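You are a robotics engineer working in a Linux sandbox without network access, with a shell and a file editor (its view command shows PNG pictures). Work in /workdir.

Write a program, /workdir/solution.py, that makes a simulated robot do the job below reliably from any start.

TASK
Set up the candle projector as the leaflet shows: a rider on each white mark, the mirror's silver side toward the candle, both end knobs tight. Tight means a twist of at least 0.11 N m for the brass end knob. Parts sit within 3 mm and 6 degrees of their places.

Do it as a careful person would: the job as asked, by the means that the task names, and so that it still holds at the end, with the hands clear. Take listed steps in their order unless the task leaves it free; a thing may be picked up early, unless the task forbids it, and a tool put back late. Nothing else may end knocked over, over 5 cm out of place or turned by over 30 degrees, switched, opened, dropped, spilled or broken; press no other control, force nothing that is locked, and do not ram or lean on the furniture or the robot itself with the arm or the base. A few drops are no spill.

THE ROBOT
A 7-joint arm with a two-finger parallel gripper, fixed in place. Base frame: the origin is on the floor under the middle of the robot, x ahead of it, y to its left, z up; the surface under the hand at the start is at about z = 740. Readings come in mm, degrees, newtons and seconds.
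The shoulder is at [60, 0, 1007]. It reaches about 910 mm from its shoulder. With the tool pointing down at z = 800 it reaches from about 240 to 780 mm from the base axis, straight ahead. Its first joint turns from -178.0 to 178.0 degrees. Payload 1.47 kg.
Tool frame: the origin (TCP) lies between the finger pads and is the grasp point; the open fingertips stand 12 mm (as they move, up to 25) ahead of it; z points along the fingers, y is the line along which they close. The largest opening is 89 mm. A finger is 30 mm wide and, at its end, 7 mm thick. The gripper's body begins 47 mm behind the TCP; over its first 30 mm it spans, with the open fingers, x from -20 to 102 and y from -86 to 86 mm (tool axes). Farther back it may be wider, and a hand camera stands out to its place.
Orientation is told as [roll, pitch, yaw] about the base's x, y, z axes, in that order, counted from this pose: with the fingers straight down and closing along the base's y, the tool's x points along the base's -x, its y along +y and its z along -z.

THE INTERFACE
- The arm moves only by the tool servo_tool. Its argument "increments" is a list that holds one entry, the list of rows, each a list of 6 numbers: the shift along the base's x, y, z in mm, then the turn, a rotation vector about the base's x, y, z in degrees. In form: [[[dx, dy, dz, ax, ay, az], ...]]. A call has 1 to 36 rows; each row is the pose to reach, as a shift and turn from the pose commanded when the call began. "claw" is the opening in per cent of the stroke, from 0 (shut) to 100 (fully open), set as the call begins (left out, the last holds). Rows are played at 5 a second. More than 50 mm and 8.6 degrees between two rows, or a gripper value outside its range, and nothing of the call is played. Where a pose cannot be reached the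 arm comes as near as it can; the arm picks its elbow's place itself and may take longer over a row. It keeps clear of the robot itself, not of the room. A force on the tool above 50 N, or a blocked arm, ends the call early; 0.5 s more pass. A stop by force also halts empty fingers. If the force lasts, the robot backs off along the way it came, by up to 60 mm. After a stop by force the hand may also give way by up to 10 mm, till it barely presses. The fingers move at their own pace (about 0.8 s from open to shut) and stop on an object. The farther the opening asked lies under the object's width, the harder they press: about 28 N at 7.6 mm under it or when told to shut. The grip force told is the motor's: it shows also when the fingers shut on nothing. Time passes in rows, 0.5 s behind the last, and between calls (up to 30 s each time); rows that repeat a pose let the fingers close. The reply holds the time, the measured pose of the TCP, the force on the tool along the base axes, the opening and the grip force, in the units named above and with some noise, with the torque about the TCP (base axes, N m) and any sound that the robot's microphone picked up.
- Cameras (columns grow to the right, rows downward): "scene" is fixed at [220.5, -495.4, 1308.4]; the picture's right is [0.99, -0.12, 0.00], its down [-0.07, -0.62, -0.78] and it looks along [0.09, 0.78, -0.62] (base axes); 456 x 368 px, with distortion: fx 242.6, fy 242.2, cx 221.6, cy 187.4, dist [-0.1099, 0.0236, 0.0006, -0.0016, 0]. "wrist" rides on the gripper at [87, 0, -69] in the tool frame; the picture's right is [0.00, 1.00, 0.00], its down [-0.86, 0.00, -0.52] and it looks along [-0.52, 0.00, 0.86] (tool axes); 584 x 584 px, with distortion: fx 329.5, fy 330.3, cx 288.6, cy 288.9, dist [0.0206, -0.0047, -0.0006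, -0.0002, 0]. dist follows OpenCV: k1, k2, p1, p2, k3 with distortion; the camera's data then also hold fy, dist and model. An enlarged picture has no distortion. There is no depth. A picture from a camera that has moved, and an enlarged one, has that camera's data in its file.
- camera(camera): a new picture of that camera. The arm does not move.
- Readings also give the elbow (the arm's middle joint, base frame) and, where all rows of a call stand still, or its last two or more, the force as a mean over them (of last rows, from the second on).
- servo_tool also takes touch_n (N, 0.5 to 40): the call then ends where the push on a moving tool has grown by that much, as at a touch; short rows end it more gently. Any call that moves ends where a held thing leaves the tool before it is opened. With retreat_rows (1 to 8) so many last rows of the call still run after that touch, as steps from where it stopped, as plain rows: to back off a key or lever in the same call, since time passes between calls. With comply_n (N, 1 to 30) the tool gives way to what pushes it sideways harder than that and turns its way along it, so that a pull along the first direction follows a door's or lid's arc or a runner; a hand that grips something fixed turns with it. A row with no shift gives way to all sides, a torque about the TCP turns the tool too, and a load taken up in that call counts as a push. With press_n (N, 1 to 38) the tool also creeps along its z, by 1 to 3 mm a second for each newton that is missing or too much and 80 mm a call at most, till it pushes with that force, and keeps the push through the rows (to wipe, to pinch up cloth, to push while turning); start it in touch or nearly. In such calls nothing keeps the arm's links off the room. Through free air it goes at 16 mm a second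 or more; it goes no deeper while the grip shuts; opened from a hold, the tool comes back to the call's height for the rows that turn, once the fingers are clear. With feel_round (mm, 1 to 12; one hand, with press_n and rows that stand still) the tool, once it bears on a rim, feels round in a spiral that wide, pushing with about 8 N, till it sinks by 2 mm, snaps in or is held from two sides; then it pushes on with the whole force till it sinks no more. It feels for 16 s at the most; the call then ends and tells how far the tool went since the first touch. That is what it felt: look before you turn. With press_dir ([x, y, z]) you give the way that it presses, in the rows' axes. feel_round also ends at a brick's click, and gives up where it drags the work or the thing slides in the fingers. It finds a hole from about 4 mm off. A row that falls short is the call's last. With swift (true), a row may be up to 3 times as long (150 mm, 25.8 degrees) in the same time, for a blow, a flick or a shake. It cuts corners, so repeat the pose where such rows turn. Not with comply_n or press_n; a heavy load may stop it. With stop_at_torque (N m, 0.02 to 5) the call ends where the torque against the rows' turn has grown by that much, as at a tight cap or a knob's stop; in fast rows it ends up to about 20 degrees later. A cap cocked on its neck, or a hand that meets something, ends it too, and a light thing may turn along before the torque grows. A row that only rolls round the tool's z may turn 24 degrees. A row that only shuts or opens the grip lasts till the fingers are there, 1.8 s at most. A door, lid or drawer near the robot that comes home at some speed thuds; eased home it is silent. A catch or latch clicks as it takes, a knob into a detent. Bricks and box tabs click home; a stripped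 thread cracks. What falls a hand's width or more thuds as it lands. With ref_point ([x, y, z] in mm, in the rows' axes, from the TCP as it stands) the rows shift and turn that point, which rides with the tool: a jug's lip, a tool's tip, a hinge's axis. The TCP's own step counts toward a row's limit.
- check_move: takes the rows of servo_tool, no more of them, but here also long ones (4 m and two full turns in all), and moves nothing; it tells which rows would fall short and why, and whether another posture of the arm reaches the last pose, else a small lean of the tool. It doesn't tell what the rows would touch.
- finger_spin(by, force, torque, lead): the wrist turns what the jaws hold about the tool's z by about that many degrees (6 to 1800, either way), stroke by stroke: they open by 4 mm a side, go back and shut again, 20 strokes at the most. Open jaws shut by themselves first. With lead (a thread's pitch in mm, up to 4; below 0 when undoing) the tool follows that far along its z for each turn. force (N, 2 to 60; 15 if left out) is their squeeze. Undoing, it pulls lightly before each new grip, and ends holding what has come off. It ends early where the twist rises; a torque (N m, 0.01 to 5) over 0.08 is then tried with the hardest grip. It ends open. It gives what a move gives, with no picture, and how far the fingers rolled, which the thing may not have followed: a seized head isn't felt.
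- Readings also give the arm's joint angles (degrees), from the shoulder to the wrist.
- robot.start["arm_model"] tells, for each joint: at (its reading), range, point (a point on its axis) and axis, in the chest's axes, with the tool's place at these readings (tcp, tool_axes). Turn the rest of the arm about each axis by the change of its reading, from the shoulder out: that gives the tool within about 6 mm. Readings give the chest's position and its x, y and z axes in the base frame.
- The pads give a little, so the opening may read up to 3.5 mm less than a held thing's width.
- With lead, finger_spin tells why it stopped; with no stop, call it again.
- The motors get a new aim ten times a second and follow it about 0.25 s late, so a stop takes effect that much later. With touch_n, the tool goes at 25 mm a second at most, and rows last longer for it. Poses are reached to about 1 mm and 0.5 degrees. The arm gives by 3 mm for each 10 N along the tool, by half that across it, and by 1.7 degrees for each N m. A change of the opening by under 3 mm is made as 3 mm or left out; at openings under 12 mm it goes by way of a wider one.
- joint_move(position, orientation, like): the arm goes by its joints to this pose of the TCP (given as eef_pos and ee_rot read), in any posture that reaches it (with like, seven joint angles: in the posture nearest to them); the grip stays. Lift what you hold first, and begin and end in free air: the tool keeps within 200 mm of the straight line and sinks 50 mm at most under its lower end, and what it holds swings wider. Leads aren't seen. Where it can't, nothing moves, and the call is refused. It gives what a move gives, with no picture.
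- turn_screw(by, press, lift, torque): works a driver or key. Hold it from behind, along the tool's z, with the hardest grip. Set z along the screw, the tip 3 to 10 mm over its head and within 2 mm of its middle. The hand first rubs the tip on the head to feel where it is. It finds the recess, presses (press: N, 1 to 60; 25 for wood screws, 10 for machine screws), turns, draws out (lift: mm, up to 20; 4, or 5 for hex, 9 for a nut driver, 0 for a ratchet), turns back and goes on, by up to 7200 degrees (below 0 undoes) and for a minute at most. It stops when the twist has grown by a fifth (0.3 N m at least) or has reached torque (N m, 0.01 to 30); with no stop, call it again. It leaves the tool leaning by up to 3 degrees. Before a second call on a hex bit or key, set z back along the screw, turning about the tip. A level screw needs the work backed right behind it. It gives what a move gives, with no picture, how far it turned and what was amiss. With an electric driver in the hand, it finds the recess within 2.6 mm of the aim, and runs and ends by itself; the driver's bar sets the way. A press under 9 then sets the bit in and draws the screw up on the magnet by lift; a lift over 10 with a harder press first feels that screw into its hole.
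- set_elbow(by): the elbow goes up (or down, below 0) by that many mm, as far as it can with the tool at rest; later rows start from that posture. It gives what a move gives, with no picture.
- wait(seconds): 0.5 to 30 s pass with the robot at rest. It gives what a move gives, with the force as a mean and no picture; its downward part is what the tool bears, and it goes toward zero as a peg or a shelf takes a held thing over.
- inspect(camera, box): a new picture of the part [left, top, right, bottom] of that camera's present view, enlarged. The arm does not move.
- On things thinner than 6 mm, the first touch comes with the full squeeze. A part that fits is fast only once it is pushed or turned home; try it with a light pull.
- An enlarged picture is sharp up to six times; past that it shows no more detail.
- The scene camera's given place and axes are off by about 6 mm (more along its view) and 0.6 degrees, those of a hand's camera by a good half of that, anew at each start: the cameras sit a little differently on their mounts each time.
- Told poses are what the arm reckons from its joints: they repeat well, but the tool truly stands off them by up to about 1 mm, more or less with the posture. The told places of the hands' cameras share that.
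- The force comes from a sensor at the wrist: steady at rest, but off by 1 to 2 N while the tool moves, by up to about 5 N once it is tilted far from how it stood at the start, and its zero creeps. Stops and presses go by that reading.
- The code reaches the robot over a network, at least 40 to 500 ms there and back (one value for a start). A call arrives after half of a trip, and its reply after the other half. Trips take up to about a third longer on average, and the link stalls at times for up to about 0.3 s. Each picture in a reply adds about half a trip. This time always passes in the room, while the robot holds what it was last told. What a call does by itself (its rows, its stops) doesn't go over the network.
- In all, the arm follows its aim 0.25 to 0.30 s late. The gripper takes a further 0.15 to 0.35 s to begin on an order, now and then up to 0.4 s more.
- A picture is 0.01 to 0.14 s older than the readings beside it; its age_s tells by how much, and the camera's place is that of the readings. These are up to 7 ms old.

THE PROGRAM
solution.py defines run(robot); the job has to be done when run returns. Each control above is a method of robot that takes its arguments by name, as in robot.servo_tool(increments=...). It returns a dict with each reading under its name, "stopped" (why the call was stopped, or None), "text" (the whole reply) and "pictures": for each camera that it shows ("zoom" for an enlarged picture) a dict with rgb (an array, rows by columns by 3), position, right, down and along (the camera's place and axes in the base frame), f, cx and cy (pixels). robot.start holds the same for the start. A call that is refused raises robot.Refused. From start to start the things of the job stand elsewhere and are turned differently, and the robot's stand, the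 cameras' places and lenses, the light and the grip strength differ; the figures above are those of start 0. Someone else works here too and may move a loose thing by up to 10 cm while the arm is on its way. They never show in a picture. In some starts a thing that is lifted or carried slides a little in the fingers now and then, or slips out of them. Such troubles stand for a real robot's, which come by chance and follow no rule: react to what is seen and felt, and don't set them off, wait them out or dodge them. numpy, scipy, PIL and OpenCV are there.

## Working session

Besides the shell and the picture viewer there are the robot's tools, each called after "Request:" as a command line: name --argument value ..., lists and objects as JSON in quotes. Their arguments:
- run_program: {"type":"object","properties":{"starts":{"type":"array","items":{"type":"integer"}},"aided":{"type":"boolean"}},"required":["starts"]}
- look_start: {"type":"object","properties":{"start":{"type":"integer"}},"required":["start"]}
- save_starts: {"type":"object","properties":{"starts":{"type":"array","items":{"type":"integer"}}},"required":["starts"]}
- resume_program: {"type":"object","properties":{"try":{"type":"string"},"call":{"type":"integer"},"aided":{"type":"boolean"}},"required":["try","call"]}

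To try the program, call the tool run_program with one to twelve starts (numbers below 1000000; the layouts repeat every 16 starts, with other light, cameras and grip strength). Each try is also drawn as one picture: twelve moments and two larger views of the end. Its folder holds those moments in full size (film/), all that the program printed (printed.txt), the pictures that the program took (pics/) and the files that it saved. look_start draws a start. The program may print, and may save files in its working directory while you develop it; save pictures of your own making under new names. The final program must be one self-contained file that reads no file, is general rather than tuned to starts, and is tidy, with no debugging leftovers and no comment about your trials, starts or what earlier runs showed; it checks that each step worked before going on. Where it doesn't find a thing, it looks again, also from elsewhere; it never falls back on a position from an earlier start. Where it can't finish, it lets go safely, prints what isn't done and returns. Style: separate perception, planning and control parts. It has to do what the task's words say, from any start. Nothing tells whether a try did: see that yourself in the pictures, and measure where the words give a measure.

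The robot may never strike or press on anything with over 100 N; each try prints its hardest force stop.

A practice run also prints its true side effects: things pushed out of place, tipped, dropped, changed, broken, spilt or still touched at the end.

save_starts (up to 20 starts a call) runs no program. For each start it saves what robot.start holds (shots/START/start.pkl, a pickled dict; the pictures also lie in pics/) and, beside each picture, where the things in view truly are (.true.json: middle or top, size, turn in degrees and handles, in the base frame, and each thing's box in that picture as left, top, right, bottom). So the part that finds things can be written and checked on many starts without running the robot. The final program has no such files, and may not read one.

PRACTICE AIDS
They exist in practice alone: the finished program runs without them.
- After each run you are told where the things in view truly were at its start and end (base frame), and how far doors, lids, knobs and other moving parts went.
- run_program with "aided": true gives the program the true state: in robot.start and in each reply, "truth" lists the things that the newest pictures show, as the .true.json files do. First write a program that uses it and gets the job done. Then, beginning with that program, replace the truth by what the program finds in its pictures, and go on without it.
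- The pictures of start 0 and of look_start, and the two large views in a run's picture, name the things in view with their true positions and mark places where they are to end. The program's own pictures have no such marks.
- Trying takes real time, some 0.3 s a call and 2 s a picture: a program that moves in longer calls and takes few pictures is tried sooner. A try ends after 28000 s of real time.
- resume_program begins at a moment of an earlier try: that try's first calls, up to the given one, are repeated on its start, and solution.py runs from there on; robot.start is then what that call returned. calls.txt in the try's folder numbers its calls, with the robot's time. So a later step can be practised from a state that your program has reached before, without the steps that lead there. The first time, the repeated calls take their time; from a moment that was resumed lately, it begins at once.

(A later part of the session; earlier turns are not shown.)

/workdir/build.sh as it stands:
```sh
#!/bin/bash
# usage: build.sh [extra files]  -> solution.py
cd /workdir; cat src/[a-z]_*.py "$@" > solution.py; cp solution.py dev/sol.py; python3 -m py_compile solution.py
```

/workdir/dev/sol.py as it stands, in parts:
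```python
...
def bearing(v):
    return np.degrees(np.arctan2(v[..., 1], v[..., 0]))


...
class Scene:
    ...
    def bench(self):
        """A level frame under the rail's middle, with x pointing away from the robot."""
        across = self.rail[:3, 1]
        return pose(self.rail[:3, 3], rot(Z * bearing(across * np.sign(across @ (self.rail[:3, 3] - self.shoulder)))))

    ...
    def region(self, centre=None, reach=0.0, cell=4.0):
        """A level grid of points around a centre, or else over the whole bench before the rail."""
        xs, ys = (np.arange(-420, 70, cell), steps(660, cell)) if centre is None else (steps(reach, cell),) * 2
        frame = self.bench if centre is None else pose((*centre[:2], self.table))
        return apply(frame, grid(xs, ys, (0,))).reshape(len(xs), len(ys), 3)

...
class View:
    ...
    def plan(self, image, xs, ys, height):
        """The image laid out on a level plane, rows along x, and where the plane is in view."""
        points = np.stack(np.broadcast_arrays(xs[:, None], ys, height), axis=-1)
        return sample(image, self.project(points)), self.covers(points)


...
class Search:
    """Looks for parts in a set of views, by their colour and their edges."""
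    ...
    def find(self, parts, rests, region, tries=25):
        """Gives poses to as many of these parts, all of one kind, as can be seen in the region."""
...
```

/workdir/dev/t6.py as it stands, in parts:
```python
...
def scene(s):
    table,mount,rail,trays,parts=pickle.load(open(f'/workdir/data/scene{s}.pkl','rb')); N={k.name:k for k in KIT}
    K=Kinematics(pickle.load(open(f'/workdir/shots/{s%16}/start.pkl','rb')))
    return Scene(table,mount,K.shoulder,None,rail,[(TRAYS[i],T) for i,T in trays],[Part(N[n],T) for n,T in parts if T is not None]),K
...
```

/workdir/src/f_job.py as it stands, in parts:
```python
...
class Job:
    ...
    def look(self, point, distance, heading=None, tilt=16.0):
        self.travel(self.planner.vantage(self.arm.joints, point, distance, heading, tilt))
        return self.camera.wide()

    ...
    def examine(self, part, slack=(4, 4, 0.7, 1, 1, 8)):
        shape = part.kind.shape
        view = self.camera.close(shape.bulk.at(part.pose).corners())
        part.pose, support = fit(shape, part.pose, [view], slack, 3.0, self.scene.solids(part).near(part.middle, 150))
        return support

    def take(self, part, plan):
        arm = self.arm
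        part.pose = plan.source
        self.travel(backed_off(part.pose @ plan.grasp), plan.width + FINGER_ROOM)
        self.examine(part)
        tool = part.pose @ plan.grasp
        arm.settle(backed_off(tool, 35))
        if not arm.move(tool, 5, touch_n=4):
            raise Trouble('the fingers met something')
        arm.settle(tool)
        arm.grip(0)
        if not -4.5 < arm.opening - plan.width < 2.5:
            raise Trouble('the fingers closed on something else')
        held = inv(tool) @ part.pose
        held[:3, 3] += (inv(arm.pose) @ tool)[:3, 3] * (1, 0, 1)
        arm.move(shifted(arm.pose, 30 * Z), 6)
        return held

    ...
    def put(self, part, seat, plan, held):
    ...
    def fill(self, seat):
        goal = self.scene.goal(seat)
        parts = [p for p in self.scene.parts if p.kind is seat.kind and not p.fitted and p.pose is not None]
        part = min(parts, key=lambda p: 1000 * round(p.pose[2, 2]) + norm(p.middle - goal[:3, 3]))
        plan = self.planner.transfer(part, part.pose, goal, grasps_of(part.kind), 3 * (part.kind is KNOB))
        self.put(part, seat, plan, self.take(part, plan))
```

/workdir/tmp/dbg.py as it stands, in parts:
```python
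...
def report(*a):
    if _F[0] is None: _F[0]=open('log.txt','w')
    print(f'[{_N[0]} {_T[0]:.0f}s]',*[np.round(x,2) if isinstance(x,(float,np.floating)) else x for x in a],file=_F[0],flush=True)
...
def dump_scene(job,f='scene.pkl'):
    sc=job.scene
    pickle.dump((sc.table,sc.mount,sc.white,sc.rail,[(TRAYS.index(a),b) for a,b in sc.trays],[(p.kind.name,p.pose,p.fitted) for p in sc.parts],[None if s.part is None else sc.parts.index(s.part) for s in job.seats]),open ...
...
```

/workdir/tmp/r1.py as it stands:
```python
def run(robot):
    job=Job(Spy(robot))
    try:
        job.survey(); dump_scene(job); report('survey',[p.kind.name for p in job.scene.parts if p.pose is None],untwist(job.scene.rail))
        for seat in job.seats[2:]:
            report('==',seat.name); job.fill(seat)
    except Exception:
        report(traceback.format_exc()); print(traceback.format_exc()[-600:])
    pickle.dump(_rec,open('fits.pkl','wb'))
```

```bash
cd /workdir/runs/015_start0 && cat log.txt | head -40; sed -n '62,200p' arm.txt | cut -c1-230; ls z*; cat ../../mont.py
```

```text
[85 88s] survey [] [607.41 133.62 740.07   0.04   0.04 -90.09]
[85 88s] == the rider on mark 1
[90 123s]    fit rider 0.96 [-0.63  0.62 -0.29  0.1   0.02  0.14]
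[104 139s]    fit rider 0.89 [ 0.58 -0.06 -0.52  0.01  0.72 -0.05]
[104 139s]    fit rail 0.97 [-0.08 -0.13  0.01 -0.    0.   -0.  ]
[110 143s]    fit rider 0.92 [ 0.13 -0.01 -0.08  0.01  0.08 -0.05]
[110 143s]    fit rail 0.93 [-0.05 -0.04  0.02 -0.    0.   -0.01]
[115 150s] insert the rider on mark 1 -0.16 [-0.42 -0.06  0.    0.16 -0.07  0.11] [-0.8 -0.4  1.8]
[119 154s]    fit rider 0.96 [ 0.4  -0.05 -0.32  0.07  0.07 -0.11]
[119 154s] placed the rider on mark 1 [-0.03 -0.38 -0.32  0.07 -0.07 -0.11]
[119 154s] == the rider on mark 2
[124 161s]    fit rider 0.99 [-0.29  0.22 -0.23  0.09 -0.02  0.06]
[138 177s]    fit rider 0.91 [ 0.11 -0.12 -0.35 -0.08  0.86 -0.03]
[138 177s]    fit rail 0.86 [-0.15 -0.03 -0.03  0.   -0.   -0.03]
[144 182s]    fit rider 0.93 [ 0.01  0.    0.   -0.06  0.01 -0.01]
[144 182s]    fit rail 0.97 [ 0.17 -0.02 -0.05  0.   -0.01 -0.03]
[149 188s] insert the rider on mark 2 0.06 [-0.05 -0.03  0.   -0.29 -0.04  0.  ] [-0.2 -0.2 -0.3]
[153 193s]    fit rider 0.99 [-0.04  0.17 -0.34  0.07  0.02 -0.04]
[153 193s] placed the rider on mark 2 [ 0.19  0.05 -0.34  0.02 -0.07 -0.04]
[153 193s] == the rider on mark 3
[158 203s]    fit rider 0.18 [-0.46 -0.77  0.02 -0.   -0.02 -0.37]
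[168 213s] Traceback (most recent call last):
  File "solution.py", line 1474, in run
    report('==',seat.name); job.fill(seat)
                            ~~~~~~~~^^^^^^
  File "solution.py", line 1419, in fill
    self.put(part, seat, plan, self.take(part, plan))
                               ~~~~~~~~~^^^^^^^^^^^^
  File "solution.py", line 1364, in take
    raise Trouble('the fingers closed on something else')
<run_path>.Trouble: the fingers closed on something else

77 joint   [339.0, -30.9, 968.8] [0.1, 15.8, 90.1] F [0.2, 0.1, -0.3] T [-0.02, 0.03, -0.02] w 88.7 q [4, -38, 1, 151, -16, 70, 101] 
78 servo (1, [0.2, 0.5, 0.2, -0.2, -0.1, -0.1]) {'claw': 100.0} [339.5, -30.4, 969.2] [0.1, 15.9, 90.2] F [0.1, 0.1, -0.2] T [-0.02, 0.02, -0.01] w 88.7 q [4, -38, 1, 151, -16, 70, 101] 
79 wait  {'seconds': 0.5} [339.5, -30.4, 969.2] [0.1, 15.9, 90.2] F [0.1, 0.1, -0.3] T [-0.02, 0.02, -0.01] w 88.7 q [4, -38, 1, 151, -16, 70, 101] 
81 servo (1, [0.0, 0.0, 0.0, 0.0, 0.0, 0.0])  [339.5, -30.4, 969.2] [0.1, 15.9, 90.2] F [0.1, 0.1, -0.3] T [-0.01, 0.02, -0.01] w 88.7 q [4, -38, 1, 151, -16, 70, 101] 
82 joint   [389.6, -289.0, 968.9] [0.4, 15.9, 29.9] F [-0.1, -0.3, -0.2] T [0.03, 0.01, -0.02] w 88.7 q [-32, -1, -2, 117, -15, 72, 122] 
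83 servo (1, [0.5, 1.5, 0.1, -0.4, -0.1, 0.2]) {'claw': 100.0} [390.5, -285.8, 969.1] [-0.5, 16.2, 30.3] F [-0.1, 0.1, -0.2] T [-0.01, 0.0, -0.01] w 88.7 q [-32, -1, -2, 118, -16, 71, 122] 
84 wait  {'seconds': 0.5} [390.8, -285.5, 968.9] [-0.4, 16.2, 30.3] F [0.1, -0.1, -0.3] T [0.0, 0.02, -0.02] w 88.7 q [-32, -1, -2, 118, -16, 71, 122] 
86 servo (1, [0.0, 0.0, 0.0, 0.0, 0.0, 0.0])  [390.8, -285.5, 969.0] [-0.4, 16.2, 30.3] F [0.0, 0.1, -0.4] T [-0.02, 0.03, -0.01] w 88.7 q [-32, -1, -2, 118, -16, 71, 122] 
87 joint   [481.2, 288.2, 856.5] [0.3, 0.0, 89.8] F [0.3, 0.1, -0.5] T [-0.01, 0.04, 0.0] w 88.7 q [34, 16, 0, 116, 0, 48, 124] 
88 servo (1, [0.4, -0.8, -11.3, 0.3, -0.1, 0.1]) {'claw': 76.7} [481.7, 286.9, 845.1] [0.2, -0.7, 89.8] F [0.0, -0.1, -0.3] T [0.02, 0.01, 0.01] w 67.9 q [34, 16, 0, 118, 1, 46, 123] 
89 wait  {'seconds': 0.5} [481.8, 286.9, 845.2] [0.2, -0.7, 89.8] F [0.0, 0.0, -0.4] T [0.0, 0.0, 0.0] w 67.9 q [34, 16, 0, 118, 1, 46, 123] 
91 servo (3, [-0.9, 1.1, -20.3, -0.3, -0.0, 0.2])  [481.0, 287.2, 825.5] [0.3, -0.2, 90.3] F [0.0, 0.1, -0.3] T [-0.02, 0.0, 0.0] w 67.9 q [34, 18, 0, 118, 1, 43, 123] 
92 servo (1, [-0.1, 0.8, -0.6, 0.2, -0.1, -0.3])  [481.5, 288.4, 824.4] [-0.1, -0.2, 90.0] F [0.5, -0.1, -0.4] T [0.0, 0.03, -0.01] w 67.9 q [35, 19, 0, 118, 0, 43, 124] 
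93 servo (1, [-0.6, -0.4, 0.5, 0.2, 0.3, 0.0])  [480.4, 288.5, 824.7] [0.0, -0.2, 90.1] F [-0.3, -0.1, -0.5] T [0.02, -0.04, 0.0] w 67.9 q [35, 18, 0, 118, 0, 43, 124] 
94 servo (1, [0.5, -0.5, 0.2, 0.2, 0.2, -0.1])  [481.0, 287.5, 825.4] [0.5, -0.8, 90.1] F [0.1, 0.3, -0.4] T [-0.04, 0.02, 0.0] w 67.9 q [34, 18, 0, 118, 1, 43, 123] 
95 servo (8, [-0.2, 0.7, -35.5, -0.4, -0.3, -0.1]) {'touch_n': 4} [480.9, 288.4, 789.9] [0.1, -0.2, 90.1] F [0.0, -0.1, -0.3] T [0.02, 0.0, 0.0] w 67.9 q [35, 22, 0, 119, 0, 38, 124] 
96 servo (1, [-0.1, -0.2, -0.0, 0.2, 0.1, -0.1])  [480.9, 288.3, 790.1] [0.0, -0.2, 90.1] F [0.1, -0.1, -0.2] T [0.02, 0.02, 0.0] w 67.9 q [35, 22, 0, 119, 0, 38, 124] 
97 servo (1, [-0.1, -0.1, -0.2, 0.2, 0.2, -0.1])  [481.0, 288.3, 790.1] [0.5, -0.8, 90.1] F [-0.3, 0.2, -0.2] T [-0.03, -0.04, 0.0] w 67.9 q [34, 22, 0, 119, 1, 38, 123] 
98 servo (1, [-0.2, -0.1, -0.2, -0.4, -0.3, -0.1])  [480.3, 287.9, 789.1] [0.0, -0.2, 90.1] F [-0.3, -0.2, -0.3] T [0.02, -0.04, 0.0] w 67.9 q [35, 23, 0, 119, 0, 38, 124] 
99 servo (1, [0.5, 0.3, 0.8, 0.2, 0.2, -0.1])  [480.3, 288.0, 790.2] [0.0, -0.2, 90.1] F [0.0, 0.1, -0.3] T [-0.01, 0.0, 0.0] w 67.9 q [35, 22, 0, 119, 0, 38, 124] 
100 servo (2, [0.0, 0.0, 0.0, 0.0, 0.0, 0.0]) {'claw': 0.0} [480.7, 288.0, 790.2] [0.1, -0.2, 89.7] F [0.2, 0.3, -0.3] T [0.0, -0.01, -0.01] w 56.1 q [35, 22, 0, 119, 1, 38, 124] 
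101 servo (5, [0.0, 0.0, 30.0, 0.0, 0.0, 0.0])  [480.8, 288.2, 820.4] [0.1, -0.2, 89.7] F [0.0, 0.0, -1.8] T [0.01, 0.0, 0.0] w 56.1 q [35, 19, 0, 118, 1, 42, 124] 
102 servo (8, [126.9, 25.2, -5.3, -0.1, -0.1, 0.2])  [607.4, 313.2, 814.6] [0.1, -0.2, 89.7] F [0.1, 0.1, -2.4] T [-0.02, 0.02, 0.0] w 56.1 q [31, 40, -2, 85, 2, 55, 119] 
103 wait  {'seconds': 0.5} [607.6, 313.4, 814.9] [0.1, -0.2, 89.7] F [0.2, 0.2, -1.7] T [-0.02, 0.03, 0.0] w 56.1 q [31, 40, -2, 85, 2, 55, 119] 
105 servo (2, [-0.1, 0.5, -10.3, 0.6, -0.1, 0.2])  [607.5, 313.1, 804.2] [0.0, -0.7, 90.2] F [0.1, 0.0, -1.6] T [0.01, 0.02, 0.0] w 56.1 q [31, 41, -2, 86, 2, 53, 118] 
106 servo (1, [0.0, 0.8, 0.4, 0.1, 0.0, -0.3])  [607.7, 314.6, 805.1] [0.0, -0.7, 89.7] F [-0.1, 0.0, -1.5] T [0.01, -0.01, 0.0] w 56.1 q [31, 41, -2, 85, 2, 53, 119] 
107 servo (1, [-0.2, -0.7, -0.5, 0.1, 0.0, 0.2])  [607.8, 314.5, 804.6] [0.0, -0.7, 89.7] F [-0.1, -0.1, -1.7] T [0.02, -0.02, 0.0] w 56.1 q [31, 41, -2, 85, 2, 53, 119] 
108 servo (1, [-0.3, -0.6, 0.0, 0.1, 0.0, 0.2])  [607.4, 313.3, 804.7] [0.0, -0.7, 90.2] F [0.0, -0.1, -1.5] T [0.03, 0.0, 0.0] w 56.1 q [31, 41, -2, 86, 2, 53, 118] 
109 wait  {'seconds': 0.5} [607.3, 313.3, 804.5] [0.0, -0.7, 90.2] F [0.0, -0.1, -1.5] T [0.02, 0.0, 0.0] w 56.1 q [31, 41, -2, 86, 2, 53, 118] 
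111 servo (1, [0.2, 0.7, -0.9, 0.2, 0.0, -0.4])  [607.2, 314.3, 803.6] [0.0, -1.2, 89.7] F [-0.2, -0.3, -1.5] T [0.05, -0.03, 0.0] w 56.1 q [31, 41, -1, 86, 2, 52, 118] 
112 servo (1, [0.3, -0.3, -0.0, -0.3, 0.0, 0.1])  [607.3, 314.2, 803.1] [0.0, -0.7, 89.7] F [-0.1, -0.1, -1.6] T [0.02, -0.01, 0.0] w 56.1 q [31, 41, -2, 85, 2, 53, 119] 
113 servo (1, [0.2, -0.2, 0.5, 0.2, 0.0, 0.1])  [607.3, 314.2, 803.8] [0.0, -0.7, 89.7] F [0.0, -0.2, -1.6] T [0.04, 0.01, 0.0] w 56.1 q [31, 41, -2, 85, 2, 53, 119] 
114 servo (1, [0.2, -0.2, -0.2, 0.2, 0.0, 0.1])  [607.5, 313.1, 803.4] [0.1, -1.2, 90.2] F [-0.7, 0.0, -1.8] T [0.01, -0.08, 0.0] w 56.1 q [30, 41, -1, 86, 2, 53, 118] 
115 servo (12, [-0.0, 0.9, -17.3, -0.3, -0.1, -0.4]) {'touch_n': 4} [607.9, 314.1, 788.4] [0.1, -0.7, 89.7] F [-0.8, -0.4, 1.8] T [-0.05, 0.03, 0.0] w 56.1 q [31, 43, -2, 86, 2, 52, 119] 
116 servo (2, [0.0, 0.0, 0.0, 0.0, 0.0, 0.0]) {'claw': 76.7} [608.0, 314.1, 786.2] [0.1, -0.6, 89.7] F [-0.2, -0.3, 0.0] T [0.04, -0.03, 0.0] w 68.5 q [31, 43, -2, 86, 2, 51, 119] 
117 servo (6, [0.1, -0.6, 55.0, 0.0, 0.0, 0.0])  [607.7, 313.4, 841.9] [0.0, -0.7, 89.7] F [-0.1, 0.0, -0.1] T [0.0, -0.01, 0.0] w 68.5 q [31, 38, -2, 84, 2, 58, 119] 
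118 wait  {'seconds': 0.5} [607.7, 313.5, 841.6] [0.1, -0.6, 89.7] F [-0.2, 0.1, -0.1] T [0.0, -0.03, -0.01] w 68.5 q [31, 38, -2, 84, 2, 58, 119] 
120 servo (1, [0.0, 0.0, 10.3, 0.0, 0.0, 0.0])  [608.5, 313.4, 851.7] [0.1, -0.6, 89.7] F [0.1, -0.1, -0.3] T [0.02, 0.02, 0.0] w 68.5 q [31, 38, -2, 83, 2, 59, 119] 
121 joint   [481.5, 217.4, 852.5] [0.2, -0.5, 89.7] F [0.0, 0.1, 0.0] T [-0.01, 0.0, 0.0] w 68.5 q [30, 10, -3, 125, 1, 45, 116] 
122 servo (1, [-0.1, 0.0, -7.2, -0.3, -0.1, 0.2]) {'claw': 76.7} [481.5, 217.2, 844.6] [0.3, 0.1, 90.2] F [-0.1, 0.0, 0.1] T [0.0, -0.01, 0.0] w 68.5 q [30, 11, -3, 125, 1, 44, 116] 
123 wait  {'seconds': 0.5} [481.4, 217.2, 844.6] [0.3, 0.1, 90.2] F [-0.1, 0.1, 0.0] T [-0.02, -0.02, 0.0] w 68.5 q [30, 11, -3, 125, 1, 44, 116] 
125 servo (3, [-0.3, 0.5, -19.5, 0.4, -0.2, -0.3])  [480.7, 217.9, 825.1] [-0.2, -0.3, 89.7] F [0.3, 0.0, 0.0] T [-0.01, 0.03, 0.0] w 68.5 q [30, 12, -3, 127, 1, 40, 117] 
126 servo (1, [0.4, -0.2, 0.0, 0.0, 0.3, 0.2])  [481.8, 217.1, 825.0] [0.2, -0.4, 89.7] F [-0.1, 0.0, 0.2] T [0.0, -0.01, 0.0] w 68.5 q [30, 13, -3, 126, 2, 41, 116] 
127 servo (1, [-0.7, 0.6, 0.1, -0.1, -0.1, 0.2])  [480.8, 218.6, 825.0] [0.2, -0.4, 90.3] F [0.0, -0.1, 0.0] T [0.01, 0.01, 0.0] w 68.5 q [30, 13, -3, 126, 2, 41, 116] 
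128 servo (1, [0.3, -0.9, 0.1, -0.1, -0.1, -0.4])  [480.8, 217.4, 825.1] [0.2, -0.4, 89.8] F [0.0, 0.0, -0.2] T [0.01, 0.0, 0.0] w 68.5 q [30, 13, -3, 127, 2, 41, 116] 
129 servo (7, [0.2, 0.5, -35.0, -0.1, -0.1, 0.1]) {'touch_n': 4} [481.4, 218.0, 790.2] [0.3, -0.4, 89.7] F [-0.1, 0.0, 0.0] T [0.0, -0.01, 0.01] w 68.5 q [27, 17, 0, 127, 1, 36, 117] 
130 servo (1, [-0.4, -0.1, -0.1, -0.1, -0.2, 0.2])  [480.9, 217.6, 790.3] [-0.2, 0.2, 90.3] F [-0.2, 0.1, -0.1] T [-0.01, -0.02, 0.0] w 68.5 q [28, 17, 0, 128, 0, 35, 117] 
131 servo (1, [0.1, 0.3, -0.2, 0.5, 0.3, -0.4])  [481.0, 218.5, 790.3] [0.3, -0.4, 89.7] F [-0.3, -0.3, -0.2] T [0.04, -0.04, 0.0] w 68.5 q [27, 17, 0, 127, 1, 35, 117] 
132 servo (1, [-0.0, -0.6, -0.2, -0.1, -0.2, 0.2])  [481.0, 217.6, 790.1] [0.2, -0.4, 90.3] F [-0.2, -0.1, 0.0] T [0.02, -0.02, 0.0] w 68.5 q [27, 17, 0, 128, 1, 35, 116] 
133 servo (1, [-0.0, 0.3, 0.0, -0.1, -0.1, -0.4])  [480.8, 217.8, 790.2] [-0.3, -0.3, 89.8] F [-0.1, -0.2, -0.1] T [0.03, -0.01, 0.0] w 68.5 q [27, 17, 0, 128, 0, 35, 117] 
134 servo (2, [0.0, 0.0, 0.0, 0.0, 0.0, 0.0]) {'claw': 0.0} [480.7, 217.7, 790.2] [-0.2, -0.3, 89.8] F [0.1, -0.1, -0.2] T [0.01, 0.0, 0.0] w 56.1 q [27, 17, 0, 128, 0, 35, 117] 
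135 servo (5, [0.0, 0.0, 30.0, 0.0, 0.0, 0.0])  [480.8, 217.5, 820.0] [-0.3, -0.3, 89.8] F [-0.1, -0.1, -1.5] T [0.03, -0.02, 0.0] w 56.1 q [27, 13, 0, 127, 0, 39, 117] 
136 servo (8, [126.6, 24.0, -5.1, -0.2, 0.3, 0.1])  [607.4, 241.9, 814.2] [0.0, -0.2, 89.8] F [-0.1, -0.2, -1.8] T [0.02, 0.0, 0.0] w 56.1 q [25, 34, -1, 95, 1, 50, 113] 
137 wait  {'seconds': 0.5} [607.4, 242.1, 814.6] [0.0, -0.2, 89.8] F [0.1, -0.2, -1.4] T [0.03, 0.01, 0.0] w 56.1 q [25, 34, -1, 95, 1, 50, 113] 
139 servo (2, [-0.1, -0.5, -10.1, 0.7, -0.1, 0.0])  [607.4, 241.0, 804.3] [0.4, -0.8, 89.8] F [-0.2, -0.1, -1.5] T [0.02, -0.02, 0.0] w 56.1 q [24, 35, -1, 95, 2, 49, 112] 
140 servo (1, [-0.1, 0.6, 0.2, 0.1, -0.5, 0.0])  [607.6, 241.7, 805.1] [-0.1, -0.7, 89.8] F [-0.2, -0.2, -1.5] T [0.03, -0.03, 0.0] w 56.1 q [25, 35, -1, 96, 2, 49, 113] 
141 servo (1, [-0.3, -0.1, -0.6, 0.2, 0.0, 0.0])  [607.2, 242.0, 804.5] [-0.1, -1.3, 89.8] F [-0.2, -0.2, -1.4] T [0.03, -0.02, 0.0] w 56.1 q [24, 35, -1, 96, 2, 48, 112] 
142 servo (1, [0.1, -0.4, -0.0, -0.4, 0.0, 0.0])  [607.2, 241.0, 804.2] [-0.1, -0.7, 90.3] F [-0.1, -0.3, -1.4] T [0.04, -0.01, 0.0] w 56.1 q [24, 35, -1, 96, 2, 49, 112] 
143 wait  {'seconds': 0.5} [607.3, 241.3, 804.6] [-0.1, -0.7, 90.3] F [-0.1, -0.3, -1.4] T [0.05, 0.0, 0.0] w 56.1 q [24, 35, -1, 96, 2, 49, 112] 
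145 servo (1, [0.1, 0.2, -1.2, 0.2, -0.0, -0.5])  [607.1, 241.4, 802.9] [-0.1, -0.7, 89.8] F [-0.2, -0.1, -1.4] T [0.01, -0.03, 0.0] w 56.1 q [25, 35, -1, 96, 2, 48, 113] 
146 servo (1, [0.3, 0.1, 0.5, 0.2, -0.0, 0.0])  [606.9, 241.4, 803.5] [-0.1, -1.3, 89.8] F [0.1, 0.0, -1.3] T [0.0, 0.01, 0.0] w 56.1 q [24, 35, -1, 96, 2, 48, 112] 
147 servo (1, [0.5, 0.1, -0.1, -0.4, -0.0, 0.0])  [608.3, 242.3, 803.1] [-0.6, -0.7, 89.8] F [-0.1, -0.1, -1.4] T [0.01, -0.01, 0.0] w 56.1 q [25, 35, -1, 96, 2, 48, 113] 
148 servo (1, [-0.9, -0.8, 0.3, 0.2, 0.5, 0.0])  [607.3, 241.1, 804.0] [-0.1, -0.7, 89.8] F [0.0, -0.1, -1.4] T [0.03, 0.0, 0.0] w 56.1 q [25, 35, -1, 96, 2, 49, 113] 
149 servo (13, [0.1, 0.4, -18.1, 0.2, -0.0, 0.0]) {'touch_n': 4} [607.4, 241.5, 788.5] [-0.1, -1.2, 89.8] F [-0.2, -0.2, -0.3] T [0.02, -0.04, 0.0] w 56.1 q [24, 36, -1, 96, 2, 46, 112] ["stopped in row 13: the force on the tool c
150 servo (2, [0.0, 0.0, 0.0, 0.0, 0.0, 0.0]) {'claw': 76.7} [607.4, 241.6, 788.5] [-0.1, -1.2, 89.8] F [0.0, -0.2, -0.3] T [0.03, 0.0, 0.01] w 68.5 q [24, 36, -1, 96, 2, 46, 112] 
151 servo (6, [-0.1, -1.2, 55.0, 0.0, 0.0, 0.0])  [606.8, 240.1, 843.1] [-0.1, -1.2, 89.8] F [-0.1, -0.3, -0.2] T [0.04, -0.01, 0.0] w 68.5 q [24, 31, -1, 95, 2, 53, 112] 
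152 wait  {'seconds': 0.5} [607.0, 240.0, 843.3] [-0.1, -1.2, 89.8] F [0.1, -0.3, -0.2] T [0.05, 0.01, 0.0] w 68.5 q [24, 31, -1, 95, 2, 53, 112] 
154 servo (1, [0.0, 0.0, 13.3, 0.0, 0.0, 0.0])  [606.6, 239.7, 857.2] [-0.1, -1.2, 89.8] F [0.0, -0.3, -0.2] T [0.04, 0.0, 0.0] w 68.5 q [24, 30, -1, 94, 2, 55, 112] 
155 joint   [480.9, 147.8, 856.3] [-0.1, 0.2, -89.8] F [-0.1, -0.3, 0.0] T [0.04, 0.0, 0.0] w 68.5 q [15, 5, 5, 131, 0, 44, -71] 
156 servo (1, [0.3, -0.2, -6.9, -0.1, 0.1, -0.2]) {'claw': 76.7} [481.8, 147.6, 849.6] [-0.1, 0.2, -89.9] F [0.1, -0.2, -0.3] T [0.04, 0.01, 0.0] w 68.5 q [15, 6, 4, 131, 0, 43, -71] 
157 wait  {'seconds': 0.5} [482.0, 147.4, 849.5] [-0.1, 0.2, -89.9] F [0.1, -0.4, -0.4] T [0.06, 0.03, 0.0] w 68.5 q [15, 6, 4, 131, 0, 43, -71] 
159 servo (3, [-1.3, -0.5, -20.1, -0.1, 0.0, -0.5])  [480.2, 146.5, 829.2] [-0.2, -0.3, -90.4] F [-0.1, -0.4, -0.1] T [0.06, -0.01, 0.0] w 68.5 q [15, 8, 4, 132, -1, 40, -69] 
160 servo (1, [0.5, 0.4, 0.2, 0.4, -0.1, 0.0])  [480.4, 147.6, 829.6] [-0.1, 0.2, -90.4] F [-0.3, -0.4, 0.0] T [0.06, -0.03, 0.0] w 68.5 q [15, 8, 5, 132, -1, 40, -70] 
161 servo (1, [0.3, -0.7, -0.2, -0.1, 0.0, 0.0])  [481.6, 146.2, 829.6] [-0.1, 0.2, -90.4] F [0.0, -0.4, 0.0] T [0.05, 0.01, 0.0] w 68.5 q [15, 8, 4, 132, -1, 40, -70] 
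162 servo (1, [-0.9, 0.7, -0.2, -0.1, 0.0, 0.0])  [480.2, 147.5, 829.4] [-0.2, -0.3, -90.4] F [0.1, -0.4, 0.0] T [0.06, 0.01, 0.0] w 68.5 q [15, 8, 4, 132, -1, 40, -69] 
163 servo (7, [0.4, -0.6, -35.0, 0.4, -0.1, 0.0]) {'touch_n': 4} [480.9, 146.4, 794.3] [-0.2, 0.2, -90.4] F [-0.2, -0.3, 0.0] T [0.05, -0.02, 0.0] w 68.5 q [18, 12, 1, 134, 0, 34, -71] 
164 servo (1, [-0.3, 0.5, 0.1, -0.1, -0.1, 0.0])  [479.8, 147.6, 794.3] [-0.2, 0.2, -90.4] F [-0.1, -0.1, 0.0] T [0.02, -0.01, 0.0] w 68.5 q [18, 12, 1, 134, 0, 34, -70] 
165 servo (1, [0.8, -0.7, 0.1, -0.1, -0.1, 0.0])  [480.8, 146.4, 794.4] [-0.2, 0.2, -90.4] F [0.1, 0.0, 0.1] T [0.01, 0.01, -0.01] w 68.5 q [18, 12, 1, 134, 0, 34, -71] 
166 servo (1, [-0.2, 0.5, 0.0, -0.1, -0.1, 0.0])  [480.8, 146.4, 794.4] [-0.3, -0.3, -90.4] F [0.1, -0.2, -0.1] T [0.02, 0.02, 0.0] w 68.5 q [19, 12, 1, 133, -1, 34, -70] 
167 servo (1, [-0.2, 0.5, 0.0, 0.4, -0.2, 0.0])  [481.0, 147.5, 794.2] [-0.2, 0.2, -90.4] F [0.0, -0.3, -0.1] T [0.05, -0.01, 0.0] w 68.5 q [18, 12, 1, 134, 0, 34, -70] 
168 servo (2, [0.0, 0.0, 0.0, 0.0, 0.0, 0.0]) {'claw': 0.0} [481.0, 147.5, 794.2] [-0.2, 0.2, -90.4] F [0.1, -0.2, 0.0] T [0.03, 0.01, 0.0] w 0.0 q [18, 12, 1, 134, 0, 34, -70] 
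z0090.jpg
z0104.jpg
z0110.jpg
z0119.jpg
z0124.jpg
z0138.jpg
z0144.jpg
z0153.jpg
z0158.jpg
import sys,cv2,numpy as np
def mont(files,out,cols,scale=1.0):
    ims=[cv2.imread(f) for f in files]
    ims=[cv2.resize(i,None,fx=scale,fy=scale,interpolation=cv2.INTER_AREA if scale<1 else cv2.INTER_CUBIC) for i in ims]
    h=max(i.shape[0] for i in ims);w=max(i.shape[1] for i in ims)
    rows=(len(ims)+cols-1)//cols
    M=np.zeros((rows*h,cols*w,3),np.uint8)
    for k,i in enumerate(ims):
        M[k//cols*h:k//cols*h+i.shape[0],k%cols*w:k%cols*w+i.shape[1]]=i
    cv2.imwrite(out,M)
if __name__=='__main__':
    mont(sys.argv[4:],sys.argv[1],int(sys.argv[2]),float(sys.argv[3]))
```

```bash
cd /workdir && python3 mont.py tmp/m.png 3 0.8 runs/015_start0/z{0090,0104,0110,0119,0144,0158}.jpg
```

```text
(no output)
```

View /workdir/tmp/m.png

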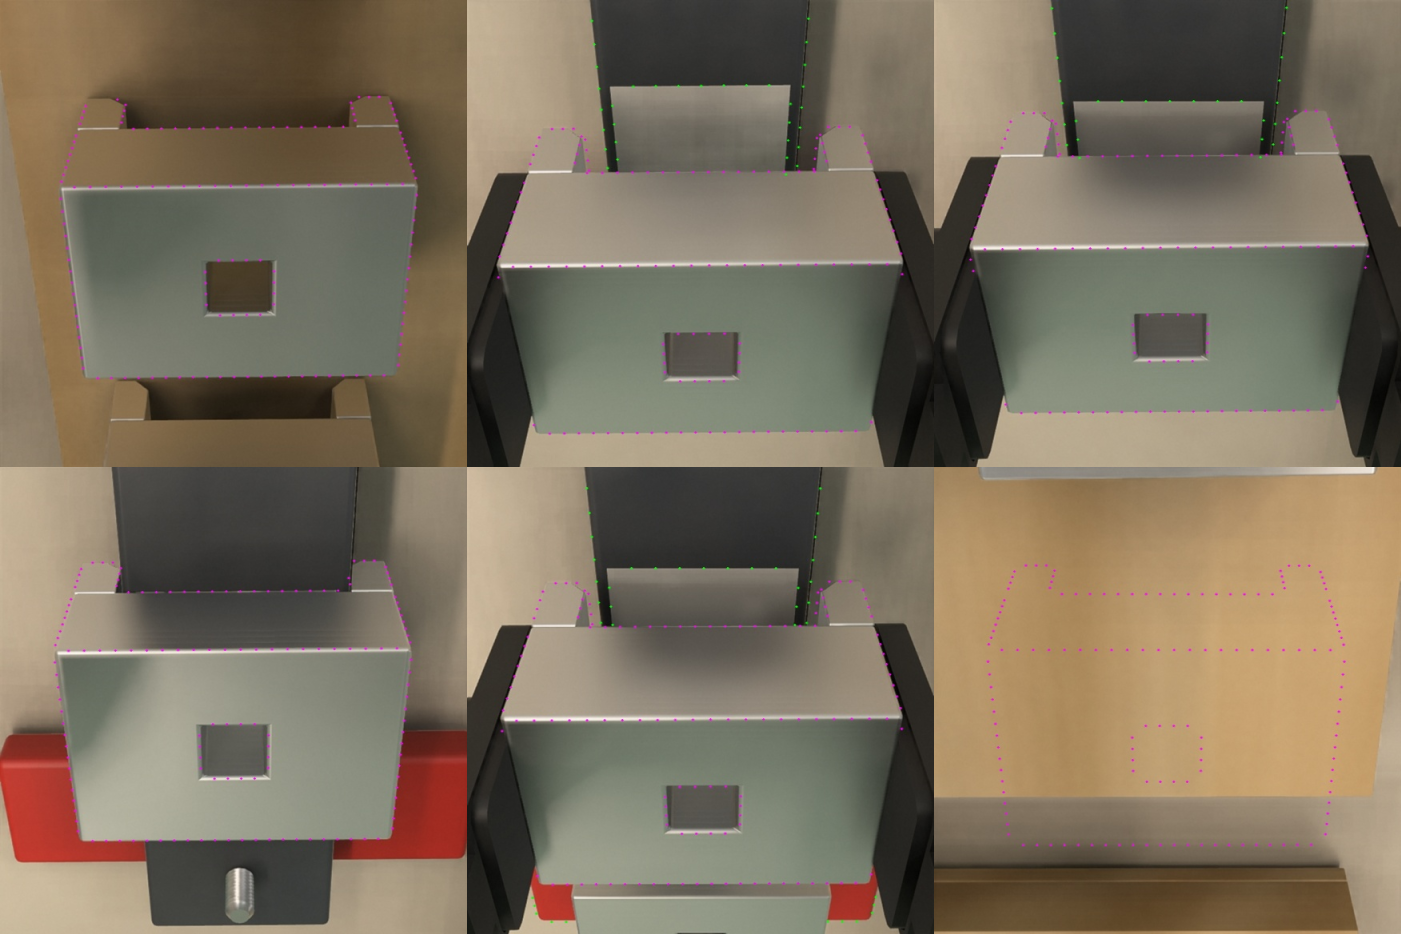

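```bash
cd /workdir && python3 - <<'EOF'
import re
s=open('src/f_job.py').read()
s=s.replace("""        self.examine(part)
        tool = part.pose @ plan.grasp
""","""        if self.examine(part) < 0.5:
            self.find_again(part)
            return None
        tool = part.pose @ plan.grasp
""")
s=s.replace("""    def take(self, part, plan):""","""    def find_again(self, part):
        around, part.pose, views = part.middle, None, []
        for side in (0, 90, -90, 180):
            views.append(self.look(around, 300, bearing(self.scene.bench[:3, 0]) + side))
            if len(views) > 1:
                Search(self.scene, views).find([part], part.kind.rests, self.scene.region(around, 140))
            if part.pose is not None:
                report('found', part.middle - around)
                return

    def take(self, part, plan):""")
s=s.replace("""        self.put(part, seat, plan, self.take(part, plan))""","""        held = self.take(part, plan)
        if held is None:
            return self.fill(seat)
        self.put(part, seat, plan, held)
        dump_scene(self, f'scene{_N[0]}.pkl')""")
open('src/f_job.py','w').write(s)
EOF
./build.sh tmp/dbg.py tmp/r1.py
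```

```text
(no output)
```

Request:
run_program --starts '[0]'

```text
start 0: the program ran to its end; ended at 926 s after 699 calls; force stops 0; side effects: none; picture: runs/016_start0/film.png
truly, at the start (base frame, mm): optical rail middle [608.0, 134.0, 762.0], turned -90.0 degrees; rail rider middle [481.0, 498.0, 780.0], turned -90.0 degrees; rail rider middle [481.0, 428.0, 780.0], turned -90.0 degrees; rail rider middle [481.0, 358.0, 780.0], turned -90.0 degrees; rail rider middle [481.0, 288.0, 780.0], turned -90.0 degrees; rail rider middle [481.0, 218.0, 780.0], turned -90.0 degrees; rail rider middle [481.0, 148.0, 780.0], turned -90.0 degrees; brass candle holder middle [394.0, 263.0, 774.0], turned -90.0 degrees; beeswax stub middle [367.0, 105.0, 761.0], turned 80.0 degrees; slotted holder middle [333.0, 6.0, 766.0], turned -29.0 degrees; blue-backed mirror middle [483.0, -207.0, 781.0], turned -90.0 degrees; slotted holder middle [397.0, -47.0, 774.0], turned -90.0 degrees; green-framed condenser middle [483.0, 33.0, 781.0], turned -90.0 degrees; slotted holder middle [314.0, -108.0, 766.0], turned 98.0 degrees; arrow transparency middle [483.0, -287.0, 781.0], turned -90.0 degrees; slotted holder middle [397.0, -207.0, 774.0], turned -90.0 degrees
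truly, at the end (base frame, mm): optical rail middle [608.0, 134.0, 762.0], turned -90.0 degrees; rail rider middle [607.0, -47.0, 778.0], turned -90.0 degrees; rail rider middle [608.0, 26.0, 778.0], turned -90.0 degrees; rail rider middle [607.0, 98.0, 778.0], turned -90.0 degrees; rail rider middle [608.0, 312.0, 778.0], turned 90.0 degrees; rail rider middle [608.0, 242.0, 778.0], turned 90.0 degrees; rail rider middle [608.0, 170.0, 778.0], turned 90.0 degrees; brass candle holder middle [607.0, 243.0, 819.0], turned -116.0 degrees; beeswax stub middle [607.0, 245.0, 854.0], turned -55.0 degrees; slotted holder middle [608.0, 312.0, 804.0], turned 89.0 degrees; blue-backed mirror middle [608.0, 312.0, 853.0], turned 89.0 degrees; slotted holder middle [608.0, 170.0, 804.0], turned 90.0 degrees; green-framed condenser middle [609.0, 170.0, 853.0], turned -90.0 degrees; slotted holder middle [607.0, 98.0, 804.0], turned -90.0 degrees; arrow transparency middle [608.0, 98.0, 853.0], turned 90.0 degrees; slotted holder middle [608.0, 25.0, 804.0], turned -91.0 degrees
```

```bash
cd /workdir/runs/016_start0 && cat log.txt | cut -c1-170 | tail -n +22
```

```text
[172 233s]    fit rider 0.86 [ 0.39  0.12 -0.54  0.03  0.68  0.  ]
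[172 233s]    fit rail 0.97 [-0.11 -0.22 -0.   -0.   -0.   -0.02]
[178 238s]    fit rider 0.89 [ 0.05  0.02 -0.08  0.01 -0.03 -0.05]
[178 238s]    fit rail 1.00 [-0.18 -0.09  0.01 -0.    0.   -0.01]
[183 244s] insert the rider on mark 3 -0.22 [-0.68  0.05  0.    0.06 -0.   -0.02] [0.3 0.  0.3]
[187 249s]    fit rider 0.99 [ 0.34  0.22 -0.62  0.18  0.14  0.02]
[187 249s] placed the rider on mark 3 [ 0.27 -0.3  -0.62  0.14 -0.18  0.02]
[187 249s] == the rider on mark 4
[192 257s]    fit rider 0.96 [-0.7   0.24 -0.29 -0.25  0.06 -0.27]
[205 273s]    fit rider 0.86 [ 0.11  0.1  -0.35  0.09  0.7  -0.09]
[205 273s]    fit rail 1.00 [-0.14  0.05  0.02 -0.   -0.   -0.02]
[211 277s]    fit rider 0.92 [ 0.1   0.02 -0.09  0.02 -0.06 -0.05]
[211 277s]    fit rail 0.89 [-0.01 -0.05  0.01 -0.   -0.   -0.01]
[216 284s] insert the rider on mark 4 -0.14 [-0.27  0.15  0.    0.44 -0.02 -0.04] [0.1 0.  0.1]
[220 288s]    fit rider 0.99 [ 0.21  0.08 -0.8   0.11  0.11  0.18]
[220 288s] placed the rider on mark 4 [ 0.11 -0.18 -0.8   0.11 -0.11  0.18]
[220 288s] == the rider on mark 5
[225 295s]    fit rider 0.96 [-0.35  0.37  0.   -0.66 -0.09  0.07]
[239 312s]    fit rider 0.87 [ 0.    0.13 -0.23 -0.02  0.21  0.01]
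[239 312s]    fit rail 0.97 [ 0.26 -0.09 -0.02 -0.    0.   -0.02]
[245 316s]    fit rider 0.89 [ 0.03  0.01 -0.11 -0.03 -0.2  -0.01]
[245 316s]    fit rail 0.93 [-0.17 -0.14  0.   -0.   -0.   -0.02]
[250 323s] insert the rider on mark 5 -0.11 [-0.79 -0.42  0.    0.23  0.01  0.26] [ 0.3 -0.2  0.5]
[254 327s]    fit rider 0.97 [ 0.49  0.27 -0.79  0.03  0.12 -0.33]
[254 327s] placed the rider on mark 5 [ 0.28 -0.45 -0.79  0.12 -0.03 -0.33]
[254 327s] == the rider on mark 6
[259 335s]    fit rider 0.99 [-0.44  0.39  0.09  0.07 -0.18 -0.11]
[273 353s]    fit rider 0.86 [ 0.01  0.09  0.07 -0.01  0.25  0.04]
[273 353s]    fit rail 1.00 [-0.11  0.25  0.01 -0.   -0.    0.  ]
[279 358s]    fit rider 0.93 [ 0.14  0.01 -0.13 -0.02 -0.03  0.02]
[279 358s]    fit rail 1.00 [ 0.08 -0.14 -0.   -0.    0.   -0.02]
[284 365s] insert the rider on mark 6 -0.4 [-0.43  0.84  0.   -0.26 -0.07  0.1 ] [0.2 0.2 0.4]
[288 369s]    fit rider 1.00 [ 0.07 -0.17 -0.71  0.27 -0.11  0.11]
[288 369s] placed the rider on mark 6 [-0.09 -0.1  -0.71 -0.11 -0.27  0.11]
[288 369s] == the slotted holder on mark 1
[293 377s]    fit slotted holder 0.95 [-0.1   0.03  0.04  0.07  0.22 -0.04]
[304 396s]    fit slotted holder 0.92 [-0.64 -0.08  0.16  0.3   0.66 -0.2 ]
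[304 396s]    fit rider 0.99 [ 0.14 -0.24 -0.11 -0.07 -0.02 -0.04]
[310 401s]    fit slotted holder 0.92 [-0.08 -0.    0.04  0.1  -0.03 -0.04]
[310 401s]    fit rider 0.97 [-0.1  -0.1  -0.13 -0.07 -0.01  0.04]
[315 408s] insert the slotted holder on mark 1 0.86 [0.04 0.24 0.   0.05 0.06 0.28] [-1.5 -0.6  3.3]
[319 412s]    fit slotted holder 0.99 [ 0.22 -0.01  0.65  0.08  0.05 -0.47]
[319 412s] placed the slotted holder on mark 1 [ 0.03 -0.2   0.65  0.05 -0.08 -0.47]
[319 412s] == the candle holder on mark 2
[324 421s]    fit candle holder 0.95 [-0.15 -0.02  0.3   0.09  0.02  0.  ]
[338 437s]    fit candle holder 0.80 [ 0.77  0.12 -1.05 -0.03 -0.57 -0.  ]
[338 437s]    fit rider 0.94 [-0.02  0.65 -0.08  0.    0.06  0.1 ]
[344 441s]    fit candle holder 0.85 [ 0.31  0.05 -0.19 -0.09  0.26 -0.  ]
[344 441s]    fit rider 0.96 [-0.09 -0.04 -0.03 -0.01  0.03 -0.02]
[349 446s] insert the candle holder on mark 2 17.33 [ 0.06  0.45  0.    0.1  -0.26  0.04] [0.1 0.4 0.4]
[350 448s] insert the candle holder on mark 2 17.23 [-0.04  0.25  0.    0.1  -0.26  0.04] [0.  0.3 0.5]
[351 449s] insert the candle holder on mark 2 17.23 [-0.04  0.15  0.    0.1  -0.26  0.04] [-0.2  0.1  0.9]
[355 453s]    fit candle holder 0.27 [0.44 0.56 0.01 0.02 0.13 0.01]
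[355 453s] placed the candle holder on mark 2 [0.38 0.57 0.01 0.02 0.13 0.01]
[355 453s] == the slotted holder on mark 3
[360 464s]    fit slotted holder 0.97 [ 0.03  0.17 -0.16 -0.13 -0.01  0.15]
[375 487s]    fit slotted holder 0.95 [ 0.09  0.24  0.28 -0.27 -0.06  0.17]
[375 487s]    fit rider 0.98 [ 0.06 -0.07 -0.09 -0.02  0.02  0.03]
[381 492s]    fit slotted holder 0.95 [-0.07  0.01  0.03 -0.07 -0.05  0.06]
[381 492s]    fit rider 0.97 [ 0.03  0.17 -0.08  0.07 -0.02  0.03]
[386 499s] insert the slotted holder on mark 3 0.66 [-0.74  0.03  0.   -0.28 -0.35 -0.07] [-0.2  0.1  0.9]
[390 503s]    fit slotted holder 0.98 [ 0.41  0.42  0.49  0.04 -0.01  0.19]
[390 503s] placed the slotted holder on mark 3 [-0.44  0.41  0.49  0.01  0.04  0.19]
[390 503s] == the slotted holder on mark 4
[395 514s]    fit slotted holder 0.97 [-0.25 -0.16 -0.01 -0.1   0.04 -0.02]
[410 539s]    fit slotted holder 0.93 [ 0.11  0.18  0.   -0.29 -0.22  0.23]
[410 539s]    fit rider 0.97 [ 0.05  0.15 -0.09 -0.01  0.   -0.08]
[416 544s]    fit slotted holder 0.95 [-0.1   0.    0.03 -0.05 -0.12  0.08]
[416 544s]    fit rider 0.92 [-0.3  -0.11 -0.1   0.    0.01  0.11]
[421 551s] insert the slotted holder on mark 4 0.84 [-0.85 -0.44  0.   -0.13 -0.01  0.14] [0.3 0.4 0.5]
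[425 556s]    fit slotted holder 0.97 [-0.22  0.6   0.48  0.04 -0.04 -0.09]
[425 556s] placed the slotted holder on mark 4 [ 0.62  0.2   0.48 -0.04 -0.04 -0.09]
[425 556s] == the slotted holder on mark 5
[430 567s]    fit slotted holder 0.98 [ 0.14 -0.16  0.01 -0.15  0.02  0.06]
[444 583s]    fit slotted holder 0.94 [ 0.16  0.25 -0.22 -0.35 -0.13  0.21]
[444 583s]    fit rider 0.97 [ 0.19 -0.32 -0.06  0.02  0.   -0.08]
[450 588s]    fit slotted holder 0.93 [-0.04  0.03 -0.   -0.09 -0.09  0.04]
[450 588s]    fit rider 0.98 [-0.04 -0.08 -0.08 -0.   -0.   -0.01]
[455 595s] insert the slotted holder on mark 5 0.84 [-0.26 -0.13  0.    0.27  0.02 -0.1 ] [0.2 0.5 0.6]
[459 599s]    fit slotted holder 0.97 [ 0.46 -0.12  0.41 -0.12 -0.06  0.25]
[459 599s] placed the slotted holder on mark 5 [-0.17 -0.49  0.41 -0.06  0.12  0.25]
[459 599s] == the slotted holder on mark 6
[464 606s]    fit slotted holder 0.95 [-0.34 -0.23  0.08  0.04  0.27  0.04]
[478 625s]    fit slotted holder 0.94 [-0.    0.32 -0.   -0.49  0.05  0.32]
[478 625s]    fit rider 0.99 [ 0.29 -0.08 -0.1  -0.   -0.02 -0.15]
[484 629s]    fit slotted holder 0.93 [ 0.01  0.02  0.05 -0.13  0.11  0.09]
[484 629s]    fit rider 0.96 [-0.23  0.01 -0.1   0.04 -0.03 -0.05]
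[489 636s] insert the slotted holder on mark 6 0.52 [-0.46 -0.04  0.    0.07 -0.02 -0.14] [0.2 0.1 0.6]
[493 641s]    fit slotted holder 0.99 [ 0.36  0.13  0.55 -0.1   0.18  0.19]
[493 641s] placed the slotted holder on mark 6 [ 0.09 -0.28  0.55  0.18  0.1   0.19]
[493 641s] == the mirror
[498 651s]    fit mirror 0.99 [ 0.08 -0.35 -0.39 -0.24 -0.01 -0.27]
[513 675s]    fit mirror 1.00 [-0.61  0.07  0.29  0.06  0.26 -0.07]
[513 675s]    fit slotted holder 0.97 [-0.04  0.2  -0.01  0.1   0.02 -0.05]
[519 679s]    fit mirror 0.99 [ 0.03  0.01 -0.04  0.   -0.09 -0.04]
[519 679s]    fit slotted holder 0.97 [ 0.01  0.04  0.01 -0.01  0.03  0.  ]
[524 686s] insert the mirror -0.38 [-0.34 -0.25  0.    0.31 -0.04  0.23] [-0.1 -0.3  2.8]
[528 690s]    fit mirror 1.00 [ 0.13 -0.09 -0.33  0.    0.02 -0.11]
[528 690s] placed the mirror [-0.09 -0.12 -0.32  0.02 -0.   -0.11]
[528 690s] == the candle
[533 704s]    fit candle 0.95 [-0.5   0.08 -0.22  0.45 -0.01 -0.03]
[548 728s]    fit candle 0.73 [-0.36  0.   -0.27  0.    0.9  -0.  ]
[548 728s]    fit candle holder 0.20 [-1.03  0.39 -0.03 -0.01 -0.03 -0.  ]
[554 733s]    fit candle 0.69 [ 0.09 -0.08  0.65 -0.01  1.65  0.  ]
[554 733s]    fit candle holder 0.15 [-0.33 -0.02 -0.   -0.02  0.01  0.  ]
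[559 738s] insert the candle 14.92 [ 0.03 -0.11 -0.    0.07  0.33 -0.26] [-0.1 -0.1  1.2]
[560 739s] insert the candle 15.02 [-0.27 -0.31  0.    0.14  0.25 -0.16] [ 0.1 -0.1  0.8]
[561 741s] insert the candle 14.92 [-0.07 -0.21 -0.    0.14  0.25 -0.16] [ 0.  -0.2  0.6]
[565 745s]    fit candle 0.58 [-1.92  2.61 -0.21 -0.17 -0.06  0.  ]
[565 745s] placed the candle [-3.15  0.44 -0.22 -0.08 -0.17  0.  ]
[565 745s] == the green condenser
[570 758s]    fit green condenser 0.97 [-0.28  0.29 -0.12 -0.13  0.02  0.08]
[584 774s]    fit green condenser 0.98 [-0.38  0.07  0.38  0.03  0.32  0.04]
[584 774s]    fit slotted holder 0.96 [-0.11  0.06  0.02  0.03  0.01 -0.02]
[590 779s]    fit green condenser 0.99 [-0.06 -0.   -0.01  0.02  0.11  0.02]
[590 779s]    fit slotted holder 0.97 [ 0.14 -0.1  -0.    0.02 -0.01 -0.06]
[595 785s] insert the green condenser -0.71 [-0.34  0.46  0.   -0.25  0.02 -0.14] [-0.6 -0.3  2.9]
[599 789s]    fit green condenser 0.96 [ 0.51  0.34 -0.21  0.4  -0.09  0.14]
[599 789s] placed the green condenser [ 0.57 -0.56 -0.21 -0.09 -0.4   0.15]
[599 789s] == the arrow slide
[604 802s]    fit arrow slide 0.99 [-0.13  0.16 -0.33  0.21 -0.01 -0.16]
[616 822s]    fit arrow slide 0.98 [-0.56  0.01  0.34  0.01 -0.14 -0.01]
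[616 822s]    fit slotted holder 0.98 [-0.27 -0.08  0.01  0.09  0.01 -0.06]
[622 827s]    fit arrow slide 0.98 [-0.03  0.02  0.02  0.04  0.01 -0.02]
[622 827s]    fit slotted holder 0.96 [0.28 0.07 0.04 0.03 0.01 0.02]
[627 833s] insert the arrow slide -0.4 [ 0.01  0.2   0.   -0.06  0.21  0.15] [ 0.1 -0.1  0.1]
[631 838s]    fit arrow slide 0.98 [ 0.32  0.05 -0.16 -0.12  0.01  0.22]
[631 838s] placed the arrow slide [ 0.02  0.32 -0.16 -0.01 -0.12  0.22]
[631 838s] == the red objective
[636 848s]    fit red objective 0.99 [-0.49  0.21 -0.38 -0.15  0.06  0.31]
[650 864s]    fit red objective 0.96 [-0.4   0.05  0.22 -0.17  0.19  0.14]
[650 864s]    fit slotted holder 0.96 [-0.16  0.15  0.    0.16  0.    0.08]
[656 869s]    fit red objective 0.95 [-0.03  0.03  0.04 -0.16 -0.03  0.1 ]
[656 869s]    fit slotted holder 0.95 [-0.07  0.11 -0.01  0.12  0.02 -0.15]
[661 876s] insert the red objective -0.32 [-0.16  0.17  0.   -0.32  0.01  0.07] [ 0.3 -0.1  2.9]
[665 880s]    fit red objective 0.95 [ 0.49  0.49 -0.06 -0.21  0.06 -0.36]
[665 880s] placed the red objective [ 0.37 -0.46 -0.06  0.05  0.21 -0.36]
[665 880s] == the white screen
[670 893s]    fit white screen 1.00 [-0.24 -0.47 -0.11 -0.97 -0.09 -0.14]
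[684 910s]    fit white screen 0.82 [ 0.53  0.1   0.03  0.03  0.73 -0.07]
[684 910s]    fit slotted holder 0.94 [ 0.48 -0.34 -0.01 -0.17 -0.05  0.13]
[690 915s]    fit white screen 0.82 [-0.04  0.04  0.03  0.02  0.09 -0.05]
[690 915s]    fit slotted holder 0.99 [ 0.05 -0.08  0.02 -0.11 -0.01 -0.08]
[695 921s] insert the white screen -0.36 [-0.95  0.14  0.    0.12 -0.13 -0.24] [-0.1  0.   0.3]
[699 925s]    fit white screen 0.98 [ 0.65 -0.91 -0.37 -0.81 -0.08  0.23]
[699 925s] placed the white screen [-1.45 -0.7  -0.37 -0.08  0.81  0.23]
```

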